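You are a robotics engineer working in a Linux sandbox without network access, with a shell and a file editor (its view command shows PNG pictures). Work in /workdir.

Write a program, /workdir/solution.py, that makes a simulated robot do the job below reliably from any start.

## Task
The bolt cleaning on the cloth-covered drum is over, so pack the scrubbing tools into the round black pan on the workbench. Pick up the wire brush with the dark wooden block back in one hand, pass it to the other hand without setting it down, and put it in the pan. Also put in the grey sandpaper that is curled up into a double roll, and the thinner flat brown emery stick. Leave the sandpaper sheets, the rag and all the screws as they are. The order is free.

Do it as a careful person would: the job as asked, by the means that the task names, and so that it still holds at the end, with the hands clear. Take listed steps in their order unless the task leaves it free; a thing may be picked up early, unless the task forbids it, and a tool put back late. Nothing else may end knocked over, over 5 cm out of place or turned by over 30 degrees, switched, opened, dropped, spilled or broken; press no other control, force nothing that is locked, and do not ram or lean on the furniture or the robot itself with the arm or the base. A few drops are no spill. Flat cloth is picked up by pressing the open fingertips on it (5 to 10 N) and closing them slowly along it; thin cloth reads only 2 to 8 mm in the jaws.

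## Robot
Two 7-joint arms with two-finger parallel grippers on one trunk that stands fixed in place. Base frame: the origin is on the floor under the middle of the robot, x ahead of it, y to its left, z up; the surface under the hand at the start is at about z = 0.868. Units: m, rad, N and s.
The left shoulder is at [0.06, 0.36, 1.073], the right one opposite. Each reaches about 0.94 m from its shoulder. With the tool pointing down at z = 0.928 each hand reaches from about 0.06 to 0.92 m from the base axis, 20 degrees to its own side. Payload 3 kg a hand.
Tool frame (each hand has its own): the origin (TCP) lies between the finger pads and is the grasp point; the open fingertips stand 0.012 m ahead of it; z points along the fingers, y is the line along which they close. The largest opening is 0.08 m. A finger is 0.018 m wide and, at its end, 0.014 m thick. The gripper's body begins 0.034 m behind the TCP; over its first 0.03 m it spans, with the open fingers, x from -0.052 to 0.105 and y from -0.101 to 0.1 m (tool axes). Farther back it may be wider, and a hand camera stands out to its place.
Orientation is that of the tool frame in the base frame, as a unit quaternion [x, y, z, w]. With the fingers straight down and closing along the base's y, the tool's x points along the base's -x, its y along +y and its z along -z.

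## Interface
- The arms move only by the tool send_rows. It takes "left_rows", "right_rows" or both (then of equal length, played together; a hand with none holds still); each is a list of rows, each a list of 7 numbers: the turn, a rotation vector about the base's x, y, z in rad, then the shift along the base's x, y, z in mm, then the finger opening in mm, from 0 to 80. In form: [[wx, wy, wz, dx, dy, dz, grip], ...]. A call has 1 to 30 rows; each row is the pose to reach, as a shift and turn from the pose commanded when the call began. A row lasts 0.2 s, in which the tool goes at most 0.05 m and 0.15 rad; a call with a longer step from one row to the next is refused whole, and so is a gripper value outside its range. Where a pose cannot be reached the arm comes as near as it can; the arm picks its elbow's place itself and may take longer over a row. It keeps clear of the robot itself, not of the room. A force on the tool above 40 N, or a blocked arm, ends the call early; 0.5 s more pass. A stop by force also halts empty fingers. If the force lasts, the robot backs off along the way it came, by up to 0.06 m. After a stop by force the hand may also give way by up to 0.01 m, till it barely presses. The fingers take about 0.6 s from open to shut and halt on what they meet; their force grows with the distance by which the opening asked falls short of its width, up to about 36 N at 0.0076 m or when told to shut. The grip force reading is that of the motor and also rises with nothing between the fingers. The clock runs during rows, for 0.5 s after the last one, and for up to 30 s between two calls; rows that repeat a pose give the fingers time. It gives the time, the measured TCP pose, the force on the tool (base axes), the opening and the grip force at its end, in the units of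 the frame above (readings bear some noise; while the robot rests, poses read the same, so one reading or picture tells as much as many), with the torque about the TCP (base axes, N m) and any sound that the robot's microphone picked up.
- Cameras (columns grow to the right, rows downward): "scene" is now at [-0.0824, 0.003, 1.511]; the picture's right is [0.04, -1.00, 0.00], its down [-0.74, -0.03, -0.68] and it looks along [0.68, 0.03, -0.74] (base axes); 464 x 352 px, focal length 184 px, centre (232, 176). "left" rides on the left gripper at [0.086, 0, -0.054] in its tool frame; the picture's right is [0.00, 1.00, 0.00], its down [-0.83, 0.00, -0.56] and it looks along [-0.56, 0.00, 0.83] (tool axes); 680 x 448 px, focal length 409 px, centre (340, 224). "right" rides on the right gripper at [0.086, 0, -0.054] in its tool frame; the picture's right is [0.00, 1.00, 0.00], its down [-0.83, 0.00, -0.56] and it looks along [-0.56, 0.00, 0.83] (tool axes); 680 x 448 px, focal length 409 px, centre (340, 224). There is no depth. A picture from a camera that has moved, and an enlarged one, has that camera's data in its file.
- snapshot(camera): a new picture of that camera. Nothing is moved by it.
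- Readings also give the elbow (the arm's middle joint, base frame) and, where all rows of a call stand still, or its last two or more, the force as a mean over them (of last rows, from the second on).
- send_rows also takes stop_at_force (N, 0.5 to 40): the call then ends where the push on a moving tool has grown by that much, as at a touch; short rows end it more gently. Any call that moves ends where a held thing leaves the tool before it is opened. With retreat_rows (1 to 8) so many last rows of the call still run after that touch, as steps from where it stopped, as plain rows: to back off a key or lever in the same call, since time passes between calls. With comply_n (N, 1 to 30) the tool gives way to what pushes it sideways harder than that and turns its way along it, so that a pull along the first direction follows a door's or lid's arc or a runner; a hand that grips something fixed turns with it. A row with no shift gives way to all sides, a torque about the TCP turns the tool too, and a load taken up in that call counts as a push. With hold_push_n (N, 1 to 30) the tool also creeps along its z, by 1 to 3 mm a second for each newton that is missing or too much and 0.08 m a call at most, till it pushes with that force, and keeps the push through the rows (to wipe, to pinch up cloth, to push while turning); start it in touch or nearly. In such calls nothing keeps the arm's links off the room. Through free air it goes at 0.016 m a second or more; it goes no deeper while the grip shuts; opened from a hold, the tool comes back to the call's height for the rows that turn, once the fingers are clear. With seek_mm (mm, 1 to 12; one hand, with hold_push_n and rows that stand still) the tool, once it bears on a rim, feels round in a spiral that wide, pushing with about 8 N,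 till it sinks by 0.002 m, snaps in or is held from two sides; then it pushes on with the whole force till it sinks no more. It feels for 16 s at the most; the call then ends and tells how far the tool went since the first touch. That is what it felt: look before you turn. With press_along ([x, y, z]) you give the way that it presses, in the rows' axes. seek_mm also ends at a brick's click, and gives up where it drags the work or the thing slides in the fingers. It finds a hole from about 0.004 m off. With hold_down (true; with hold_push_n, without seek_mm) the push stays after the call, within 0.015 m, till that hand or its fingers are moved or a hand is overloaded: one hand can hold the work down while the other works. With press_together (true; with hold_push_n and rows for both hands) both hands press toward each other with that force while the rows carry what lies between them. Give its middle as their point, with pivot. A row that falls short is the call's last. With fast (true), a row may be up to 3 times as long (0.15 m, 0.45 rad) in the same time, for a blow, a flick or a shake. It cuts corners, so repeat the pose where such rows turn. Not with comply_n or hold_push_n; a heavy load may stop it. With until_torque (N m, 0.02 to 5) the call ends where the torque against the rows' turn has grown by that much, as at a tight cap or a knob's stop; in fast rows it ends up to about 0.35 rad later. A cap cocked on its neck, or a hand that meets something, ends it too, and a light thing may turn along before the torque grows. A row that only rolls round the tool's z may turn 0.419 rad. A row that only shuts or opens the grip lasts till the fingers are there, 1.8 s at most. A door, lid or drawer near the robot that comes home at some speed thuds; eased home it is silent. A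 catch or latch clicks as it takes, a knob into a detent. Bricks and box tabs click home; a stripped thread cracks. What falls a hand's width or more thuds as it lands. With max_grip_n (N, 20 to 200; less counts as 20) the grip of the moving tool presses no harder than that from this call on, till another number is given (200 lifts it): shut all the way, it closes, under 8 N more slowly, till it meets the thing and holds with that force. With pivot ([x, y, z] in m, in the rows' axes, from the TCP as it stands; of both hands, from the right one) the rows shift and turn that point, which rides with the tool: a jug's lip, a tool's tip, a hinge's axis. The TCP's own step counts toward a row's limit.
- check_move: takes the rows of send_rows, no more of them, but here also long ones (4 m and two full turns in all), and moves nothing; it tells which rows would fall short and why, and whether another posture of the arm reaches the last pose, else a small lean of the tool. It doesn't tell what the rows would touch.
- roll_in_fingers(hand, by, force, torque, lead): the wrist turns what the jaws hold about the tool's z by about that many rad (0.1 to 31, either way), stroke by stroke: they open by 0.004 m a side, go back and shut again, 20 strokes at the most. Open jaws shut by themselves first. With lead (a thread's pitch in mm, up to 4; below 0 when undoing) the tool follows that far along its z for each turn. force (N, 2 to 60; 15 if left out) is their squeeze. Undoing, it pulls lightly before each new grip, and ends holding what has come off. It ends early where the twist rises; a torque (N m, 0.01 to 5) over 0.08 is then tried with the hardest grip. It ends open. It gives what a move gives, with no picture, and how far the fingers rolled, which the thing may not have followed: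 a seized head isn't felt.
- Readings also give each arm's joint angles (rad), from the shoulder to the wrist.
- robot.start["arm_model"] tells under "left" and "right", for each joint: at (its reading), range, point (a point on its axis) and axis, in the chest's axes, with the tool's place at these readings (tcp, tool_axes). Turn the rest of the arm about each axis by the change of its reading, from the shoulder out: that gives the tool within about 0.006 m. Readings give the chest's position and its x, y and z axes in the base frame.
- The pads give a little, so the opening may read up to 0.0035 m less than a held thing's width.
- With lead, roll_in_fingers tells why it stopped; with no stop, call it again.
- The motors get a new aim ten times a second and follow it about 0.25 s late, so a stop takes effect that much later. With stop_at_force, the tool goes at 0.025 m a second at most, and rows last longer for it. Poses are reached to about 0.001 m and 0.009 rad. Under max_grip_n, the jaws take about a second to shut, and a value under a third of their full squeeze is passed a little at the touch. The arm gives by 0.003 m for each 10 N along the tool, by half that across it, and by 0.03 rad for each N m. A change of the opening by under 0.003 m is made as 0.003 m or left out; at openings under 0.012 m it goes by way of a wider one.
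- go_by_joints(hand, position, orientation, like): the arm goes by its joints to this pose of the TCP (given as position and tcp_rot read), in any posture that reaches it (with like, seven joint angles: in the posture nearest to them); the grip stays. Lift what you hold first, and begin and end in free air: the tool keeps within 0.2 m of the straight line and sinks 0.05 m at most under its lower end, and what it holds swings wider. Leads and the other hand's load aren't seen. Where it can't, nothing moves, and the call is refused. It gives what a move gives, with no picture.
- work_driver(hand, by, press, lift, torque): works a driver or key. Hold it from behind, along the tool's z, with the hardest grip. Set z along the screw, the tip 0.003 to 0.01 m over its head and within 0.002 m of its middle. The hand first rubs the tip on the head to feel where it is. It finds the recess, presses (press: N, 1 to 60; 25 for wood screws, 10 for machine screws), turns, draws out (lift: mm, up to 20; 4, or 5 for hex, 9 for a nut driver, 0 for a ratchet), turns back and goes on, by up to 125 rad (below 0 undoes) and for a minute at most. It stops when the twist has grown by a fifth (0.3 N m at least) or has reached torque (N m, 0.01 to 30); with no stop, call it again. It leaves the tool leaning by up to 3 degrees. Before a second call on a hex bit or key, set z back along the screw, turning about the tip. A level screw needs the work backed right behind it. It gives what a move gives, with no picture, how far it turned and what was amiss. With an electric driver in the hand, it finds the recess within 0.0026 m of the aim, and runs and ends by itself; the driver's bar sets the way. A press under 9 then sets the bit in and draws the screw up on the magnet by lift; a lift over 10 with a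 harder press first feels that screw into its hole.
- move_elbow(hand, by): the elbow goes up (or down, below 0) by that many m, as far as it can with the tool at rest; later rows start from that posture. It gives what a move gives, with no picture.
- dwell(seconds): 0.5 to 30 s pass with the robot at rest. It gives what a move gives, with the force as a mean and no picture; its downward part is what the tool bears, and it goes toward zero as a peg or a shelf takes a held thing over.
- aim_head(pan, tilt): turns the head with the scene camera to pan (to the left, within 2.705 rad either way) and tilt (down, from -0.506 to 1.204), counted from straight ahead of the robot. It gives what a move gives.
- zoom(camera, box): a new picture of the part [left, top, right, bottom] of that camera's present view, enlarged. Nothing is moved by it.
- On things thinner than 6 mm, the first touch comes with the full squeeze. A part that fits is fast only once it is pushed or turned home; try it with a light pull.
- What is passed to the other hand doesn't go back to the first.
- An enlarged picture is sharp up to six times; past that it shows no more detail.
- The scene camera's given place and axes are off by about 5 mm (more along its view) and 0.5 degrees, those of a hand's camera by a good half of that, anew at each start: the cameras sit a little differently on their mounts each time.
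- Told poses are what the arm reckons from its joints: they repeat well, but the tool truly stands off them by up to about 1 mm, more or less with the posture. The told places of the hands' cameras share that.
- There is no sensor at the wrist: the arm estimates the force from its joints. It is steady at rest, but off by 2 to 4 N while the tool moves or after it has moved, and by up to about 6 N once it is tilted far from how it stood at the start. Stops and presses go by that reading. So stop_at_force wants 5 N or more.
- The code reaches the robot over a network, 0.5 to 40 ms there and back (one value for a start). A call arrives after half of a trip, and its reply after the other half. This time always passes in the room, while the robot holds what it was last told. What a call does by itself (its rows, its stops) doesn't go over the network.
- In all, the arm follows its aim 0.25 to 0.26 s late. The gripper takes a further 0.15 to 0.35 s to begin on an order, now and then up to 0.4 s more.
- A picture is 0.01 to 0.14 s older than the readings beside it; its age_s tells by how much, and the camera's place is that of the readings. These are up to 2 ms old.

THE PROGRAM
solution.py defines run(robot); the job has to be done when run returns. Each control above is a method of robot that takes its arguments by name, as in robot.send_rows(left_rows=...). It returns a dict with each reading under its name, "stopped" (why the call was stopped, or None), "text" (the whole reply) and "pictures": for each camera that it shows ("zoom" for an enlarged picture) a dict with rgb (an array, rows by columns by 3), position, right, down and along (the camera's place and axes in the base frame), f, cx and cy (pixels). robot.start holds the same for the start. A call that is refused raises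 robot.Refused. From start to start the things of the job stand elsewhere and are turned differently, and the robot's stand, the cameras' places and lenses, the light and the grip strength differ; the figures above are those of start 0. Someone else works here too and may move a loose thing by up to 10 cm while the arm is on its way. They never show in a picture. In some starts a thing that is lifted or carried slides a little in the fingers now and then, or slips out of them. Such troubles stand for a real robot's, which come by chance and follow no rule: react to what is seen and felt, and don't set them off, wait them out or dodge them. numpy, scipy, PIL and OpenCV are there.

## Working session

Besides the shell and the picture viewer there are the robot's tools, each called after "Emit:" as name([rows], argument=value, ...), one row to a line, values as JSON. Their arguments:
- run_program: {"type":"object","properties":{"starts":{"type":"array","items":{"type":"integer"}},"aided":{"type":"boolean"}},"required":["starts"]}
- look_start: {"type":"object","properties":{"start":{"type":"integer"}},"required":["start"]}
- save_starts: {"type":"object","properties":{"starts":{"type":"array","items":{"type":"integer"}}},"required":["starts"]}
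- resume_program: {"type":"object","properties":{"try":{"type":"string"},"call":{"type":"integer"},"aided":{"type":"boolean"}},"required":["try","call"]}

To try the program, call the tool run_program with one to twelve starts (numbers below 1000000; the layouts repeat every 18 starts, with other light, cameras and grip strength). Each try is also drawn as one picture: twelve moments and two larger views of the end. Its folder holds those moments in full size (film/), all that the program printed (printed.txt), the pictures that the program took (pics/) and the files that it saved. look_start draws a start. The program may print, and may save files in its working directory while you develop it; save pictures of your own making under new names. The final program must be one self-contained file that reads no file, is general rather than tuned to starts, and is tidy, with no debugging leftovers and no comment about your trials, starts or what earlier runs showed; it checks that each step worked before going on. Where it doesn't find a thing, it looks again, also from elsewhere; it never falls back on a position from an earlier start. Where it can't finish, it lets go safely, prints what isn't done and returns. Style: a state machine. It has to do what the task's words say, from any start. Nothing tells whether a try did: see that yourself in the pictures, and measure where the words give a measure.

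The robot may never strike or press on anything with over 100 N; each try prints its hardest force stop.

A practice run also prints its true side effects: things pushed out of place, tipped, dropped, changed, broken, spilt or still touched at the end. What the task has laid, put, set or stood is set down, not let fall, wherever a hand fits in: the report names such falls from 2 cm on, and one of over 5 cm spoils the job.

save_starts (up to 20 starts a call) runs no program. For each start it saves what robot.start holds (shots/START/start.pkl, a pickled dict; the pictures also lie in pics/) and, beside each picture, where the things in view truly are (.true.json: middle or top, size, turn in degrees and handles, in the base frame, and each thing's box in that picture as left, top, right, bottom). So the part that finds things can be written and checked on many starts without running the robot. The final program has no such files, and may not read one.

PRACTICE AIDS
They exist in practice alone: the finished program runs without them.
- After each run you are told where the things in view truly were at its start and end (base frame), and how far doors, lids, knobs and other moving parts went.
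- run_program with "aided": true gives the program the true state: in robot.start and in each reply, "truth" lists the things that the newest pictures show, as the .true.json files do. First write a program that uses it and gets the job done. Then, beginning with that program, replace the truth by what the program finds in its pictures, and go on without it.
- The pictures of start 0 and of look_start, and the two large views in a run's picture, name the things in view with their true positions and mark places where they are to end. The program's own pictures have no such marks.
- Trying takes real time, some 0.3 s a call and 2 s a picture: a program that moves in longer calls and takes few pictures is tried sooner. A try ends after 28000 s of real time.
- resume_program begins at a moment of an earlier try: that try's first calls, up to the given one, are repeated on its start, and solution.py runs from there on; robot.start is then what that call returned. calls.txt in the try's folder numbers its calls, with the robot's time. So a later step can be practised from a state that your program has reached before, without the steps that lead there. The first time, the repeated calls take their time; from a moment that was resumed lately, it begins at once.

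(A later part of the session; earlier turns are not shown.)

Emit:
run_program(starts=[2016,2017,2018,2019,2020,2021,2022,2023,2024])

```text
start 2016: the program ran to its end; ended at 147 s after 77 calls; force stops 0; side effects: none; picture: runs/041_start2016/film.png
truly, at the start (base frame, m): wire brush middle [0.696, -0.099, 0.893], turned 2.0 degrees; black drain pan middle [0.775, 0.176, 0.901], turned -111.0 degrees; curled sandpaper roll middle [0.538, 0.002, 0.877], turned 177.0 degrees; rolled emery stick middle [0.685, 0.011, 0.874], turned 176.0 degrees; grey polishing rag middle [0.581, -0.15, 0.881], its own corners [[0.593, -0.208, 0.871], [0.637, -0.134, 0.875], [0.532, -0.129, 0.873], [0.549, -0.187, 0.878]], 99% lying open; orange fine sandpaper middle [0.521, -0.163, 0.872], its own corners [[0.564, -0.196, 0.869], [0.554, -0.113, 0.869], [0.491, -0.112, 0.888], [0.513, -0.245, 0.872]], 100% lying open; flange bolt middle [0.538, -0.101, 0.874], turned 162.0 degrees; printed cover cloth middle [0.535, -0.18, 0.87], its own corners [[0.752, -0.395, 0.868], [0.771, 0.009, 0.869], [0.3, 0.014, 0.825], [0.335, -0.407, 0.834]], 95% lying open; threaded rod middle [0.562, -0.164, 0.871], turned 19.0 degrees; cast alloy bracket middle [0.579, -0.105, 0.878], turned 145.0 degrees; hex bolt middle [0.491, -0.224, 0.872], turned 36.0 degrees; long bolt middle [0.482, -0.229, 0.872], turned -152.0 degrees; hex bolt middle [0.468, -0.235, 0.873], turned -178.0 degrees; pan head screw middle [0.5, -0.247, 0.872], turned 41.0 degrees; pan head screw middle [0.478, -0.258, 0.875], turned 95.0 degrees; pan head screw middle [0.48, -0.265, 0.872], turned 153.0 degrees
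truly, at the end (base frame, m): wire brush middle [0.776, 0.185, 0.899], turned -15.0 degrees; black drain pan middle [0.773, 0.175, 0.901], turned -110.0 degrees; curled sandpaper roll middle [0.761, 0.13, 0.881], turned 166.0 degrees; rolled emery stick middle [0.781, 0.221, 0.877], turned 161.0 degrees; grease tin lid middle [0.667, 0.459, 0.889], turned 87.0 degrees; polish tin lid middle [0.689, 0.583, 0.889], turned 87.0 degrees; grease tin middle [0.667, 0.459, 0.878], turned 87.0 degrees; long bolt middle [0.675, -0.326, 0.874], turned 22.0 degrees; polish tin middle [0.689, 0.583, 0.878], turned 87.0 degrees; square screw tub middle [0.575, -0.332, 0.898], turned 91.0 degrees; nylon chain guide middle [0.77, 0.441, 0.877], turned 167.0 degrees; tan sandpaper strip middle [0.728, -0.3, 0.869], its own corners [[0.766, -0.3, 0.872], [0.761, -0.271, 0.869], [0.686, -0.3, 0.869], [0.697, -0.33, 0.869]], 100% lying open; grey sandpaper strip middle [0.718, -0.277, 0.869], its own corners [[0.778, -0.282, 0.873], [0.755, -0.235, 0.869], [0.658, -0.273, 0.869], [0.68, -0.316, 0.869]], 100% lying open; worn grey sandpaper middle [0.632, -0.203, 0.869], its own corners [[0.705, -0.208, 0.869], [0.682, -0.146, 0.869], [0.567, -0.202, 0.869], [0.576, -0.256, 0.869]], 100% lying open; alloy brake lever middle [0.884, 0.528, 0.874], turned 95.0 degrees; steel wash pan middle [0.768, 0.713, 0.898], turned 87.0 degrees
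The emery stick is in the pan.
The sandpaper roll is in the pan.
The wire brush is in the pan.

start 2017: the program ran to its end; ended at 143 s after 80 calls; force stops 0; side effects: none; picture: runs/041_start2017/film.png
truly, at the start (base frame, m): wire brush middle [0.731, -0.246, 0.893], turned 6.0 degrees; black drain pan middle [0.84, 0.109, 0.901], turned 85.0 degrees; curled sandpaper roll middle [0.511, -0.16, 0.878], turned -56.0 degrees; rolled emery stick middle [0.713, -0.137, 0.874], turned 180.0 degrees; grease tin lid middle [0.665, 0.309, 0.889], turned 90.0 degrees; pan head screw middle [0.444, -0.414, 0.88], turned 32.0 degrees; red trim screw middle [0.429, -0.377, 0.873], turned 111.0 degrees; pan head screw middle [0.425, -0.404, 0.878], turned -129.0 degrees; flange bolt middle [0.426, -0.393, 0.876], turned 63.0 degrees; long bolt middle [0.449, -0.4, 0.873], turned 41.0 degrees; pan head screw middle [0.443, -0.402, 0.872], turned 51.0 degrees; fairing screw middle [0.406, -0.379, 0.875], turned 89.0 degrees; flange bolt middle [0.423, -0.402, 0.874], turned 125.0 degrees; grease tin middle [0.665, 0.309, 0.878], turned 90.0 degrees; flange bolt middle [0.436, -0.42, 0.874], turned -3.0 degrees; fairing screw middle [0.409, -0.4, 0.876], turned 97.0 degrees
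truly, at the end (base frame, m): wire brush middle [0.84, 0.098, 0.899], turned 176.0 degrees; black drain pan middle [0.841, 0.108, 0.901], turned 86.0 degrees; curled sandpaper roll middle [0.852, 0.154, 0.881], turned -10.0 degrees; rolled emery stick middle [0.83, 0.053, 0.877], turned 168.0 degrees; polish tin lid middle [0.68, 0.434, 0.889], turned 90.0 degrees; polish tin middle [0.68, 0.434, 0.878], turned 90.0 degrees; worn grey sandpaper middle [0.674, -0.354, 0.869], its own corners [[0.747, -0.355, 0.869], [0.721, -0.294, 0.869], [0.609, -0.357, 0.869], [0.621, -0.411, 0.869]], 100% lying open; grey polishing rag middle [0.619, -0.304, 0.881], its own corners [[0.635, -0.362, 0.871], [0.675, -0.285, 0.873], [0.569, -0.287, 0.873], [0.59, -0.344, 0.878]], 100% lying open; grease tin lid middle [0.665, 0.309, 0.889], turned 90.0 degrees; square screw tub middle [0.626, -0.486, 0.898], turned 95.0 degrees; long bolt middle [0.725, -0.474, 0.874], turned 26.0 degrees; grey sandpaper strip middle [0.764, -0.422, 0.869], its own corners [[0.824, -0.424, 0.874], [0.799, -0.378, 0.869], [0.704, -0.423, 0.869], [0.73, -0.464, 0.869]], 100% lying open; grease tin middle [0.665, 0.309, 0.878], turned 90.0 degrees; steel wash pan middle [0.749, 0.569, 0.898], turned 90.0 degrees; printed cover cloth middle [0.576, -0.338, 0.87], its own corners [[0.806, -0.538, 0.868], [0.799, -0.134, 0.868], [0.329, -0.159, 0.825], [0.391, -0.577, 0.834]], 95% lying open; tan sandpaper strip middle [0.776, -0.445, 0.869], its own corners [[0.814, -0.443, 0.872], [0.807, -0.413, 0.869], [0.734, -0.447, 0.869], [0.747, -0.477, 0.869]], 100% lying open
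The emery stick is in the pan.
The sandpaper roll is in the pan.
The wire brush is in the pan.

start 2018: the program ran to its end; ended at 124 s after 79 calls; force stops 0; side effects: none; picture: runs/041_start2018/film.png
truly, at the start (base frame, m): wire brush middle [0.663, -0.147, 0.893], turned 7.0 degrees; black drain pan middle [0.614, 0.216, 0.901], turned 94.0 degrees; curled sandpaper roll middle [0.436, -0.048, 0.878], turned 166.0 degrees; rolled emery stick middle [0.642, -0.038, 0.874], turned -179.0 degrees; grey polishing rag middle [0.552, -0.207, 0.881], its own corners [[0.569, -0.265, 0.871], [0.607, -0.187, 0.875], [0.501, -0.191, 0.873], [0.523, -0.247, 0.878]], 99% lying open; worn grey sandpaper middle [0.608, -0.256, 0.869], its own corners [[0.68, -0.255, 0.869], [0.653, -0.195, 0.869], [0.543, -0.26, 0.869], [0.556, -0.314, 0.869]], 100% lying open; square screw tub middle [0.563, -0.389, 0.898], turned 97.0 degrees; cast alloy bracket middle [0.546, -0.163, 0.878], turned 149.0 degrees; printed cover cloth middle [0.509, -0.242, 0.87], its own corners [[0.744, -0.437, 0.868], [0.728, -0.033, 0.869], [0.258, -0.068, 0.826], [0.329, -0.485, 0.834]], 95% lying open; orange fine sandpaper middle [0.494, -0.226, 0.872], its own corners [[0.54, -0.255, 0.869], [0.522, -0.173, 0.869], [0.459, -0.178, 0.888], [0.493, -0.308, 0.872]], 100% lying open; long bolt middle [0.661, -0.374, 0.874], turned 27.0 degrees; grey sandpaper strip middle [0.7, -0.322, 0.869], its own corners [[0.76, -0.323, 0.874], [0.733, -0.277, 0.869], [0.639, -0.324, 0.869], [0.666, -0.365, 0.869]], 100% lying open; tan sandpaper strip middle [0.711, -0.345, 0.869], its own corners [[0.749, -0.342, 0.872], [0.742, -0.312, 0.869], [0.67, -0.348, 0.869], [0.684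, -0.377, 0.869]], 100% lying open; grease tin lid middle [0.586, 0.406, 0.889], turned 91.0 degrees; grease tin middle [0.586, 0.406, 0.878], turned 91.0 degrees; nylon chain guide middle [0.69, 0.397, 0.877], turned 171.0 degrees
truly, at the end (base frame, m): wire brush middle [0.614, 0.227, 0.901], turned -5.0 degrees; black drain pan middle [0.613, 0.216, 0.901], turned 94.0 degrees; curled sandpaper roll middle [0.601, 0.17, 0.88], turned 165.0 degrees; rolled emery stick middle [0.626, 0.266, 0.877], turned 171.0 degrees; polish tin lid middle [0.597, 0.532, 0.889], turned 91.0 degrees; long bolt middle [0.661, -0.374, 0.874], turned 27.0 degrees; polish tin middle [0.597, 0.532, 0.878], turned 91.0 degrees; steel wash pan middle [0.664, 0.669, 0.898], turned 91.0 degrees; square screw tub middle [0.563, -0.39, 0.898], turned 97.0 degrees; tan sandpaper strip middle [0.711, -0.345, 0.869], its own corners [[0.749, -0.342, 0.872], [0.742, -0.312, 0.869], [0.67, -0.348, 0.869], [0.684, -0.377, 0.869]], 100% lying open; grey sandpaper strip middle [0.7, -0.322, 0.869], its own corners [[0.76, -0.323, 0.873], [0.733, -0.277, 0.869], [0.639, -0.324, 0.869], [0.666, -0.365, 0.869]], 100% lying open; alloy brake lever middle [0.796, 0.494, 0.874], turned 99.0 degrees; grease tin lid middle [0.586, 0.406, 0.889], turned 91.0 degrees; nylon chain guide middle [0.69, 0.397, 0.877], turned 171.0 degrees; grease tin middle [0.586, 0.406, 0.878], turned 91.0 degrees; worn grey sandpaper middle [0.608, -0.256, 0.869], its own corners [[0.68, -0.255, 0.869], [0.653, -0.195, 0.869], [0.542, -0.26, 0.869], [0.556, -0.314, 0.869]], 100% lying open
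The emery stick is in the pan.
The sandpaper roll is in the pan.
The wire brush is in the pan.

start 2019: the program ran to its end; ended at 193 s after 101 calls; force stops 0; side effects: none; picture: runs/041_start2019/film.png
truly, at the start (base frame, m): wire brush middle [0.872, -0.07, 0.893], turned 48.0 degrees; black drain pan middle [0.706, 0.23, 0.901], turned 22.0 degrees; curled sandpaper roll middle [0.68, -0.156, 0.877], turned 26.0 degrees; rolled emery stick middle [0.785, -0.001, 0.874], turned -138.0 degrees; grease tin lid middle [0.452, 0.298, 0.889], turned 132.0 degrees; grease tin middle [0.452, 0.298, 0.878], turned 132.0 degrees; fairing screw middle [0.581, -0.223, 0.875], turned 136.0 degrees; nylon chain guide middle [0.537, 0.359, 0.877], turned -148.0 degrees; fairing screw middle [0.62, -0.238, 0.876], turned 132.0 degrees; polish tin lid middle [0.379, 0.401, 0.889], turned 132.0 degrees; polish tin middle [0.379, 0.401, 0.878], turned 132.0 degrees; alloy brake lever middle [0.554, 0.502, 0.874], turned 140.0 degrees; brake pad pin middle [0.691, -0.373, 0.872], turned -160.0 degrees; fairing screw middle [0.719, -0.387, 0.875], turned 131.0 degrees; red trim screw middle [0.735, -0.37, 0.873], turned 153.0 degrees; flange bolt middle [0.764, -0.185, 0.874], turned -152.0 degrees
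truly, at the end (base frame, m): wire brush middle [0.704, 0.218, 0.901], turned -180.0 degrees; black drain pan middle [0.704, 0.23, 0.901], turned 21.0 degrees; curled sandpaper roll middle [0.709, 0.26, 0.884], turned -180.0 degrees; rolled emery stick middle [0.717, 0.282, 0.877], turned 170.0 degrees; round engine cover middle [0.67, 0.552, 0.877], turned 152.0 degrees; brake pad pin middle [0.691, -0.373, 0.872], turned -160.0 degrees; fairing screw middle [0.719, -0.387, 0.875], turned 131.0 degrees; flange bolt middle [0.744, -0.384, 0.876], turned 105.0 degrees; red trim screw middle [0.735, -0.37, 0.873], turned 153.0 degrees; pan head screw middle [0.75, -0.392, 0.878], turned -87.0 degrees; fairing screw middle [0.735, -0.4, 0.876], turned 139.0 degrees; fairing screw middle [0.72, -0.439, 0.874], turned -98.0 degrees; flange bolt middle [0.747, -0.392, 0.874], turned 167.0 degrees; pan head screw middle [0.771, -0.387, 0.88], turned 74.0 degrees; flange bolt middle [0.748, -0.413, 0.874], turned -60.0 degrees; pan head screw middle [0.767, -0.416, 0.876], turned 61.0 degrees
lift: the sandpaper roll left the left hand
The emery stick is in the pan.
The sandpaper roll is in the pan.
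The wire brush is in the pan.

start 2020: the program ran to its end; ended at 149 s after 85 calls; force stops 0; side effects: none; picture: runs/041_start2020/film.png
truly, at the start (base frame, m): wire brush middle [0.674, -0.21, 0.893], turned 5.0 degrees; black drain pan middle [0.761, 0.082, 0.901], turned 40.0 degrees; curled sandpaper roll middle [0.38, -0.227, 0.877], turned 148.0 degrees; rolled emery stick middle [0.658, -0.1, 0.874], turned 179.0 degrees; square screw tub middle [0.565, -0.448, 0.898], turned 94.0 degrees; pan head screw middle [0.485, -0.367, 0.872], turned 44.0 degrees; clip nut middle [0.483, -0.385, 0.871], turned 137.0 degrees; printed cover cloth middle [0.517, -0.299, 0.87], its own corners [[0.744, -0.503, 0.868], [0.744, -0.099, 0.869], [0.274, -0.116, 0.826], [0.328, -0.534, 0.834]], 95% lying open; grey polishing rag middle [0.561, -0.266, 0.881], its own corners [[0.576, -0.324, 0.871], [0.617, -0.248, 0.875], [0.511, -0.248, 0.873], [0.531, -0.305, 0.878]], 99% lying open; orange fine sandpaper middle [0.502, -0.282, 0.872], its own corners [[0.547, -0.313, 0.869], [0.532, -0.23, 0.869], [0.47, -0.233, 0.888], [0.498, -0.364, 0.872]], 100% lying open; threaded rod middle [0.543, -0.281, 0.871], turned 22.0 degrees; worn grey sandpaper middle [0.615, -0.317, 0.869], its own corners [[0.688, -0.319, 0.869], [0.663, -0.257, 0.869], [0.55, -0.318, 0.869], [0.561, -0.373, 0.869]], 100% lying open; long bolt middle [0.664, -0.437, 0.874], turned 25.0 degrees; cast alloy bracket middle [0.557, -0.222, 0.878], turned 147.0 degrees; flange bolt middle [0.517, -0.22, 0.874], turned 165.0 degrees; grey sandpaper strip middle [0.704, -0.387, 0.869], its own corners [[0.764, -0.39, 0.874], [0.74, -0.343, 0.869], [0.644, -0.386, 0.869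], [0.669, -0.428, 0.869]], 100% lying open
truly, at the end (base frame, m): wire brush middle [0.759, 0.072, 0.899], turned 178.0 degrees; black drain pan middle [0.76, 0.081, 0.901], turned 40.0 degrees; curled sandpaper roll middle [0.753, 0.034, 0.881], turned 176.0 degrees; rolled emery stick middle [0.773, 0.134, 0.877], turned 166.0 degrees; polish tin lid middle [0.636, 0.471, 0.889], turned 89.0 degrees; grease tin lid middle [0.619, 0.346, 0.889], turned 89.0 degrees; polish tin middle [0.636, 0.471, 0.878], turned 89.0 degrees; long bolt middle [0.664, -0.437, 0.874], turned 25.0 degrees; grey sandpaper strip middle [0.704, -0.387, 0.869], its own corners [[0.764, -0.39, 0.874], [0.74, -0.343, 0.869], [0.644, -0.386, 0.869], [0.669, -0.428, 0.869]], 100% lying open; tan sandpaper strip middle [0.715, -0.41, 0.869], its own corners [[0.753, -0.408, 0.872], [0.747, -0.378, 0.869], [0.674, -0.411, 0.869], [0.686, -0.441, 0.869]], 100% lying open; grease tin middle [0.619, 0.346, 0.878], turned 89.0 degrees; nylon chain guide middle [0.723, 0.333, 0.877], turned 169.0 degrees; square screw tub middle [0.565, -0.448, 0.898], turned 94.0 degrees; worn grey sandpaper middle [0.615, -0.317, 0.869], its own corners [[0.688, -0.319, 0.869], [0.663, -0.257, 0.869], [0.55, -0.318, 0.869], [0.561, -0.373, 0.869]], 100% lying open; alloy brake lever middle [0.833, 0.425, 0.874], turned 97.0 degrees; grey polishing rag middle [0.561, -0.266, 0.881], its own corners [[0.576, -0.324, 0.871], [0.617, -0.248, 0.873], [0.511, -0.248, 0.873], [0.531, -0.305, 0.878]], 100% lying open
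The emery stick is in the pan.
The sandpaper roll is in the pan.
The wire brush is in the pan.

start 2021: the program ran to its end; ended at 133 s after 80 calls; force stops 0; side effects: none; picture: runs/041_start2021/film.png
truly, at the start (base frame, m): wire brush middle [0.727, -0.128, 0.893], turned 12.0 degrees; black drain pan middle [0.677, 0.207, 0.901], turned 180.0 degrees; curled sandpaper roll middle [0.574, -0.029, 0.878], turned 87.0 degrees; rolled emery stick middle [0.698, -0.021, 0.874], turned -175.0 degrees; flange bolt middle [0.572, -0.157, 0.874], turned 172.0 degrees; orange fine sandpaper middle [0.565, -0.22, 0.872], its own corners [[0.614, -0.246, 0.869], [0.589, -0.165, 0.869], [0.527, -0.175, 0.888], [0.571, -0.303, 0.872]], 100% lying open; cast alloy bracket middle [0.613, -0.154, 0.878], turned 154.0 degrees; grey polishing rag middle [0.622, -0.197, 0.881], its own corners [[0.644, -0.253, 0.871], [0.675, -0.172, 0.875], [0.57, -0.185, 0.873], [0.597, -0.239, 0.878]], 99% lying open; printed cover cloth middle [0.582, -0.235, 0.87], its own corners [[0.832, -0.411, 0.868], [0.783, -0.009, 0.869], [0.318, -0.083, 0.825], [0.423, -0.492, 0.834]], 95% lying open; hex bolt middle [0.546, -0.285, 0.872], turned 45.0 degrees; threaded rod middle [0.606, -0.215, 0.871], turned 29.0 degrees; long bolt middle [0.538, -0.292, 0.872], turned -143.0 degrees; hex bolt middle [0.525, -0.301, 0.873], turned -168.0 degrees; long bolt middle [0.463, -0.31, 0.873], turned 47.0 degrees; pan head screw middle [0.459, -0.324, 0.88], turned 38.0 degrees; pan head screw middle [0.558, -0.306, 0.872], turned 51.0 degrees
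truly, at the end (base frame, m): wire brush middle [0.679, 0.216, 0.902], turned -7.0 degrees; black drain pan middle [0.678, 0.206, 0.901], turned 180.0 degrees; curled sandpaper roll middle [0.665, 0.161, 0.88], turned 167.0 degrees; rolled emery stick middle [0.688, 0.256, 0.877], turned 166.0 degrees; square screw tub middle [0.648, -0.378, 0.898], turned 101.0 degrees; polish tin lid middle [0.607, 0.543, 0.889], turned 96.0 degrees; polish tin middle [0.607, 0.543, 0.878], turned 96.0 degrees; long bolt middle [0.745, -0.355, 0.874], turned 32.0 degrees; grease tin lid middle [0.605, 0.417, 0.889], turned 96.0 degrees; nylon chain guide middle [0.71, 0.417, 0.877], turned 176.0 degrees; steel wash pan middle [0.662, 0.685, 0.898], turned 96.0 degrees; alloy brake lever middle [0.808, 0.522, 0.874], turned 104.0 degrees; grease tin middle [0.605, 0.417, 0.878], turned 96.0 degrees; tan sandpaper strip middle [0.792, -0.321, 0.869], its own corners [[0.83, -0.315, 0.872], [0.82, -0.286, 0.869], [0.751, -0.328, 0.869], [0.767, -0.356, 0.869]], 100% lying open; grey sandpaper strip middle [0.779, -0.3, 0.869], its own corners [[0.838, -0.295, 0.873], [0.808, -0.252, 0.869], [0.719, -0.306, 0.869], [0.748, -0.345, 0.869]], 100% lying open; worn grey sandpaper middle [0.682, -0.241, 0.869], its own corners [[0.754, -0.234, 0.869], [0.722, -0.176, 0.869], [0.617, -0.251, 0.869], [0.635, -0.303, 0.869]], 100% lying open
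The emery stick is in the pan.
The sandpaper roll is in the pan.
The wire brush is in the pan.

start 2022: the program ran to its end; ended at 145 s after 79 calls; force stops 0; side effects: none; picture: runs/041_start2022/film.png
truly, at the start (base frame, m): wire brush middle [0.708, -0.206, 0.893], turned 11.0 degrees; black drain pan middle [0.825, 0.113, 0.901], turned -69.0 degrees; curled sandpaper roll middle [0.544, -0.119, 0.877], turned 117.0 degrees; rolled emery stick middle [0.681, -0.098, 0.874], turned -176.0 degrees; flange bolt middle [0.552, -0.23, 0.874], turned 170.0 degrees; orange fine sandpaper middle [0.544, -0.294, 0.872], its own corners [[0.592, -0.321, 0.869], [0.569, -0.239, 0.869], [0.507, -0.248, 0.888], [0.548, -0.376, 0.872]], 100% lying open; cast alloy bracket middle [0.593, -0.229, 0.878], turned 153.0 degrees; grey polishing rag middle [0.601, -0.272, 0.881], its own corners [[0.621, -0.328, 0.871], [0.655, -0.249, 0.875], [0.55, -0.259, 0.873], [0.575, -0.313, 0.878]], 99% lying open; grease tin lid middle [0.6, 0.343, 0.889], turned 95.0 degrees; printed cover cloth middle [0.56, -0.309, 0.87], its own corners [[0.806, -0.491, 0.868], [0.766, -0.088, 0.869], [0.3, -0.15, 0.825], [0.395, -0.562, 0.834]], 95% lying open; hex bolt middle [0.523, -0.358, 0.872], turned 44.0 degrees; threaded rod middle [0.584, -0.289, 0.871], turned 27.0 degrees; long bolt middle [0.514, -0.365, 0.872], turned -144.0 degrees; hex bolt middle [0.501, -0.373, 0.873], turned -170.0 degrees; grease tin middle [0.6, 0.343, 0.878], turned 95.0 degrees; long bolt middle [0.439, -0.381, 0.873], turned 45.0 degrees
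truly, at the end (base frame, m): wire brush middle [0.821, 0.12, 0.9], turned -5.0 degrees; black drain pan middle [0.82, 0.109, 0.901], turned -69.0 degrees; curled sandpaper roll middle [0.808, 0.07, 0.884], turned 166.0 degrees; rolled emery stick middle [0.807, 0.052, 0.877], turned 166.0 degrees; grease tin lid middle [0.6, 0.343, 0.889], turned 95.0 degrees; polish tin lid middle [0.604, 0.468, 0.889], turned 95.0 degrees; square screw tub middle [0.622, -0.453, 0.898], turned 100.0 degrees; nylon chain guide middle [0.704, 0.339, 0.877], turned 175.0 degrees; long bolt middle [0.72, -0.433, 0.874], turned 30.0 degrees; grease tin middle [0.6, 0.343, 0.878], turned 95.0 degrees; worn grey sandpaper middle [0.66, -0.317, 0.869], its own corners [[0.732, -0.312, 0.869], [0.701, -0.254, 0.869], [0.595, -0.325, 0.869], [0.611, -0.378, 0.869]], 100% lying open; polish tin middle [0.604, 0.468, 0.878], turned 95.0 degrees; grey sandpaper strip middle [0.755, -0.378, 0.869], its own corners [[0.815, -0.376, 0.874], [0.786, -0.332, 0.869], [0.695, -0.384, 0.869], [0.723, -0.423, 0.869]], 100% lying open; tan sandpaper strip middle [0.768, -0.4, 0.869], its own corners [[0.806, -0.395, 0.872], [0.797, -0.366, 0.869], [0.727, -0.406, 0.869], [0.742, -0.434, 0.869]], 100% lying open; grey polishing rag middle [0.601, -0.272, 0.881], its own corners [[0.621, -0.328, 0.871], [0.655, -0.249, 0.873], [0.55, -0.259, 0.873], [0.575, -0.313, 0.878]], 100% lying open; alloy brake lever middle [0.805, 0.442, 0.874], turned 103.0 degrees
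The emery stick is in the pan.
The sandpaper roll is in the pan.
The wire brush is in the pan.

start 2023: the program ran to its end; ended at 141 s after 82 calls; force stops 0; side effects: none; picture: runs/041_start2023/film.png
truly, at the start (base frame, m): wire brush middle [0.699, -0.117, 0.893], turned 2.0 degrees; black drain pan middle [0.781, 0.191, 0.901], turned -166.0 degrees; curled sandpaper roll middle [0.54, -0.026, 0.877], turned -162.0 degrees; rolled emery stick middle [0.689, -0.006, 0.874], turned 175.0 degrees; square screw tub middle [0.577, -0.348, 0.898], turned 91.0 degrees; long bolt middle [0.676, -0.343, 0.874], turned 22.0 degrees; worn grey sandpaper middle [0.634, -0.22, 0.869], its own corners [[0.707, -0.226, 0.869], [0.685, -0.163, 0.869], [0.569, -0.218, 0.869], [0.577, -0.272, 0.869]], 100% lying open; grey polishing rag middle [0.583, -0.166, 0.881], its own corners [[0.595, -0.225, 0.871], [0.64, -0.151, 0.875], [0.535, -0.145, 0.873], [0.551, -0.203, 0.878]], 99% lying open; printed cover cloth middle [0.537, -0.196, 0.87], its own corners [[0.752, -0.414, 0.868], [0.775, -0.01, 0.869], [0.305, 0.0, 0.825], [0.335, -0.421, 0.834]], 95% lying open; grey sandpaper strip middle [0.719, -0.295, 0.869], its own corners [[0.779, -0.301, 0.874], [0.757, -0.253, 0.869], [0.659, -0.291, 0.869], [0.681, -0.334, 0.869]], 100% lying open; orange fine sandpaper middle [0.524, -0.179, 0.872], its own corners [[0.567, -0.213, 0.869], [0.557, -0.129, 0.869], [0.494, -0.128, 0.888], [0.515, -0.261, 0.872]], 100% lying open; tan sandpaper strip middle [0.729, -0.318, 0.869], its own corners [[0.767, -0.319, 0.872], [0.762, -0.289, 0.869], [0.687, -0.317, 0.869], [0.698, -0.348, 0.869]], 100% lying open; cast alloy bracket middle [0.582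, -0.122, 0.878], turned 144.0 degrees; flange bolt middle [0.542, -0.117, 0.874], turned 161.0 degrees; yellow paper scrap middle [0.587, -0.09, 0.869], its own corners [[0.591, -0.105, 0.869], [0.603, -0.091, 0.869], [0.581, -0.076, 0.869], [0.573, -0.088, 0.869]], 100% lying open; grease tin lid middle [0.676, 0.441, 0.889], turned 86.0 degrees
truly, at the end (base frame, m): wire brush middle [0.779, 0.184, 0.902], turned 177.0 degrees; black drain pan middle [0.78, 0.192, 0.901], turned -166.0 degrees; curled sandpaper roll middle [0.774, 0.145, 0.881], turned 176.0 degrees; rolled emery stick middle [0.783, 0.248, 0.877], turned 176.0 degrees; polish tin lid middle [0.7, 0.565, 0.889], turned 86.0 degrees; grease tin lid middle [0.676, 0.441, 0.889], turned 86.0 degrees; polish tin middle [0.7, 0.565, 0.878], turned 86.0 degrees; long bolt middle [0.676, -0.343, 0.874], turned 22.0 degrees; square screw tub middle [0.577, -0.348, 0.898], turned 91.0 degrees; grease tin middle [0.676, 0.441, 0.878], turned 86.0 degrees; tan sandpaper strip middle [0.729, -0.318, 0.869], its own corners [[0.767, -0.319, 0.872], [0.762, -0.289, 0.869], [0.687, -0.317, 0.869], [0.698, -0.348, 0.869]], 100% lying open; grey sandpaper strip middle [0.719, -0.295, 0.869], its own corners [[0.779, -0.301, 0.874], [0.757, -0.253, 0.869], [0.659, -0.291, 0.869], [0.681, -0.334, 0.869]], 100% lying open; nylon chain guide middle [0.779, 0.422, 0.877], turned 166.0 degrees; steel wash pan middle [0.78, 0.695, 0.898], turned 86.0 degrees; worn grey sandpaper middle [0.634, -0.22, 0.869], its own corners [[0.707, -0.226, 0.869], [0.685, -0.163, 0.869], [0.569, -0.218, 0.869], [0.577, -0.272, 0.869]], 100% lying open; alloy brake lever middle [0.894, 0.508, 0.874], turned 94.0 degrees
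The emery stick is in the pan.
The sandpaper roll is in the pan.
The wire brush is in the pan.

start 2024: the program ran to its end; ended at 148 s after 83 calls; force stops 0; side effects: none; picture: runs/041_start2024/film.png
truly, at the start (base frame, m): wire brush middle [0.677, -0.347, 0.893], turned 2.0 degrees; black drain pan middle [0.766, -0.031, 0.901], turned -167.0 degrees; curled sandpaper roll middle [0.519, -0.227, 0.877], turned -143.0 degrees; rolled emery stick middle [0.665, -0.236, 0.874], turned 176.0 degrees; hex bolt middle [0.472, -0.472, 0.872], turned 36.0 degrees; long bolt middle [0.463, -0.477, 0.872], turned -152.0 degrees; pan head screw middle [0.459, -0.505, 0.875], turned 96.0 degrees; hex bolt middle [0.448, -0.483, 0.873], turned -178.0 degrees; pan head screw middle [0.481, -0.494, 0.872], turned 41.0 degrees; flange bolt middle [0.434, -0.53, 0.877], turned 33.0 degrees; orange fine sandpaper middle [0.502, -0.411, 0.872], its own corners [[0.545, -0.444, 0.869], [0.534, -0.36, 0.869], [0.471, -0.36, 0.888], [0.494, -0.493, 0.872]], 100% lying open; pan head screw middle [0.461, -0.513, 0.872], turned 154.0 degrees; flange bolt middle [0.428, -0.5, 0.873], turned -98.0 degrees; pan head screw middle [0.445, -0.523, 0.875], turned -175.0 degrees; clip nut middle [0.478, -0.513, 0.871], turned 135.0 degrees; long bolt middle [0.436, -0.51, 0.872], turned -102.0 degrees
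truly, at the end (base frame, m): wire brush middle [0.766, -0.021, 0.899], turned 5.0 degrees; black drain pan middle [0.767, -0.031, 0.901], turned -166.0 degrees; curled sandpaper roll middle [0.777, -0.075, 0.885], turned -166.0 degrees; rolled emery stick middle [0.786, -0.087, 0.877], turned -164.0 degrees; polish tin lid middle [0.669, 0.335, 0.889], turned 87.0 degrees; polish tin middle [0.669, 0.335, 0.878], turned 87.0 degrees; steel wash pan middle [0.747, 0.466, 0.898], turned 87.0 degrees; grey polishing rag middle [0.561, -0.397, 0.881], its own corners [[0.574, -0.456, 0.871], [0.618, -0.382, 0.873], [0.512, -0.377, 0.873], [0.53, -0.435, 0.878]], 100% lying open; worn grey sandpaper middle [0.613, -0.451, 0.869], its own corners [[0.685, -0.456, 0.869], [0.663, -0.393, 0.869], [0.547, -0.449, 0.869], [0.557, -0.504, 0.869]], 100% lying open; cast alloy bracket middle [0.559, -0.353, 0.878], turned 145.0 degrees; grease tin lid middle [0.646, 0.211, 0.889], turned 87.0 degrees; grey sandpaper strip middle [0.699, -0.524, 0.869], its own corners [[0.759, -0.53, 0.874], [0.736, -0.482, 0.869], [0.639, -0.521, 0.869], [0.661, -0.564, 0.869]], 100% lying open; grease tin middle [0.646, 0.211, 0.878], turned 87.0 degrees; tan sandpaper strip middle [0.709, -0.548, 0.869], its own corners [[0.747, -0.548, 0.872], [0.742, -0.518, 0.869], [0.667, -0.547, 0.869], [0.678, -0.578, 0.869]], 100% lying open; printed cover cloth middle [0.516, -0.428, 0.87], its own corners [[0.733, -0.643, 0.868], [0.751, -0.238, 0.869], [0.281, -0.234, 0.825], [0.316, -0.655, 0.834]], 95% lying open; orange fine sandpaper middle [0.502, -0.411, 0.872], its own corners [[0.545, -0.444, 0.869], [0.534, -0.36, 0.869], [0.471, -0.36, 0.888], [0.494, -0.493, 0.872]], 100% lying open
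The emery stick is in the pan.
The sandpaper roll is in the pan.
The wire brush is in the pan.
```

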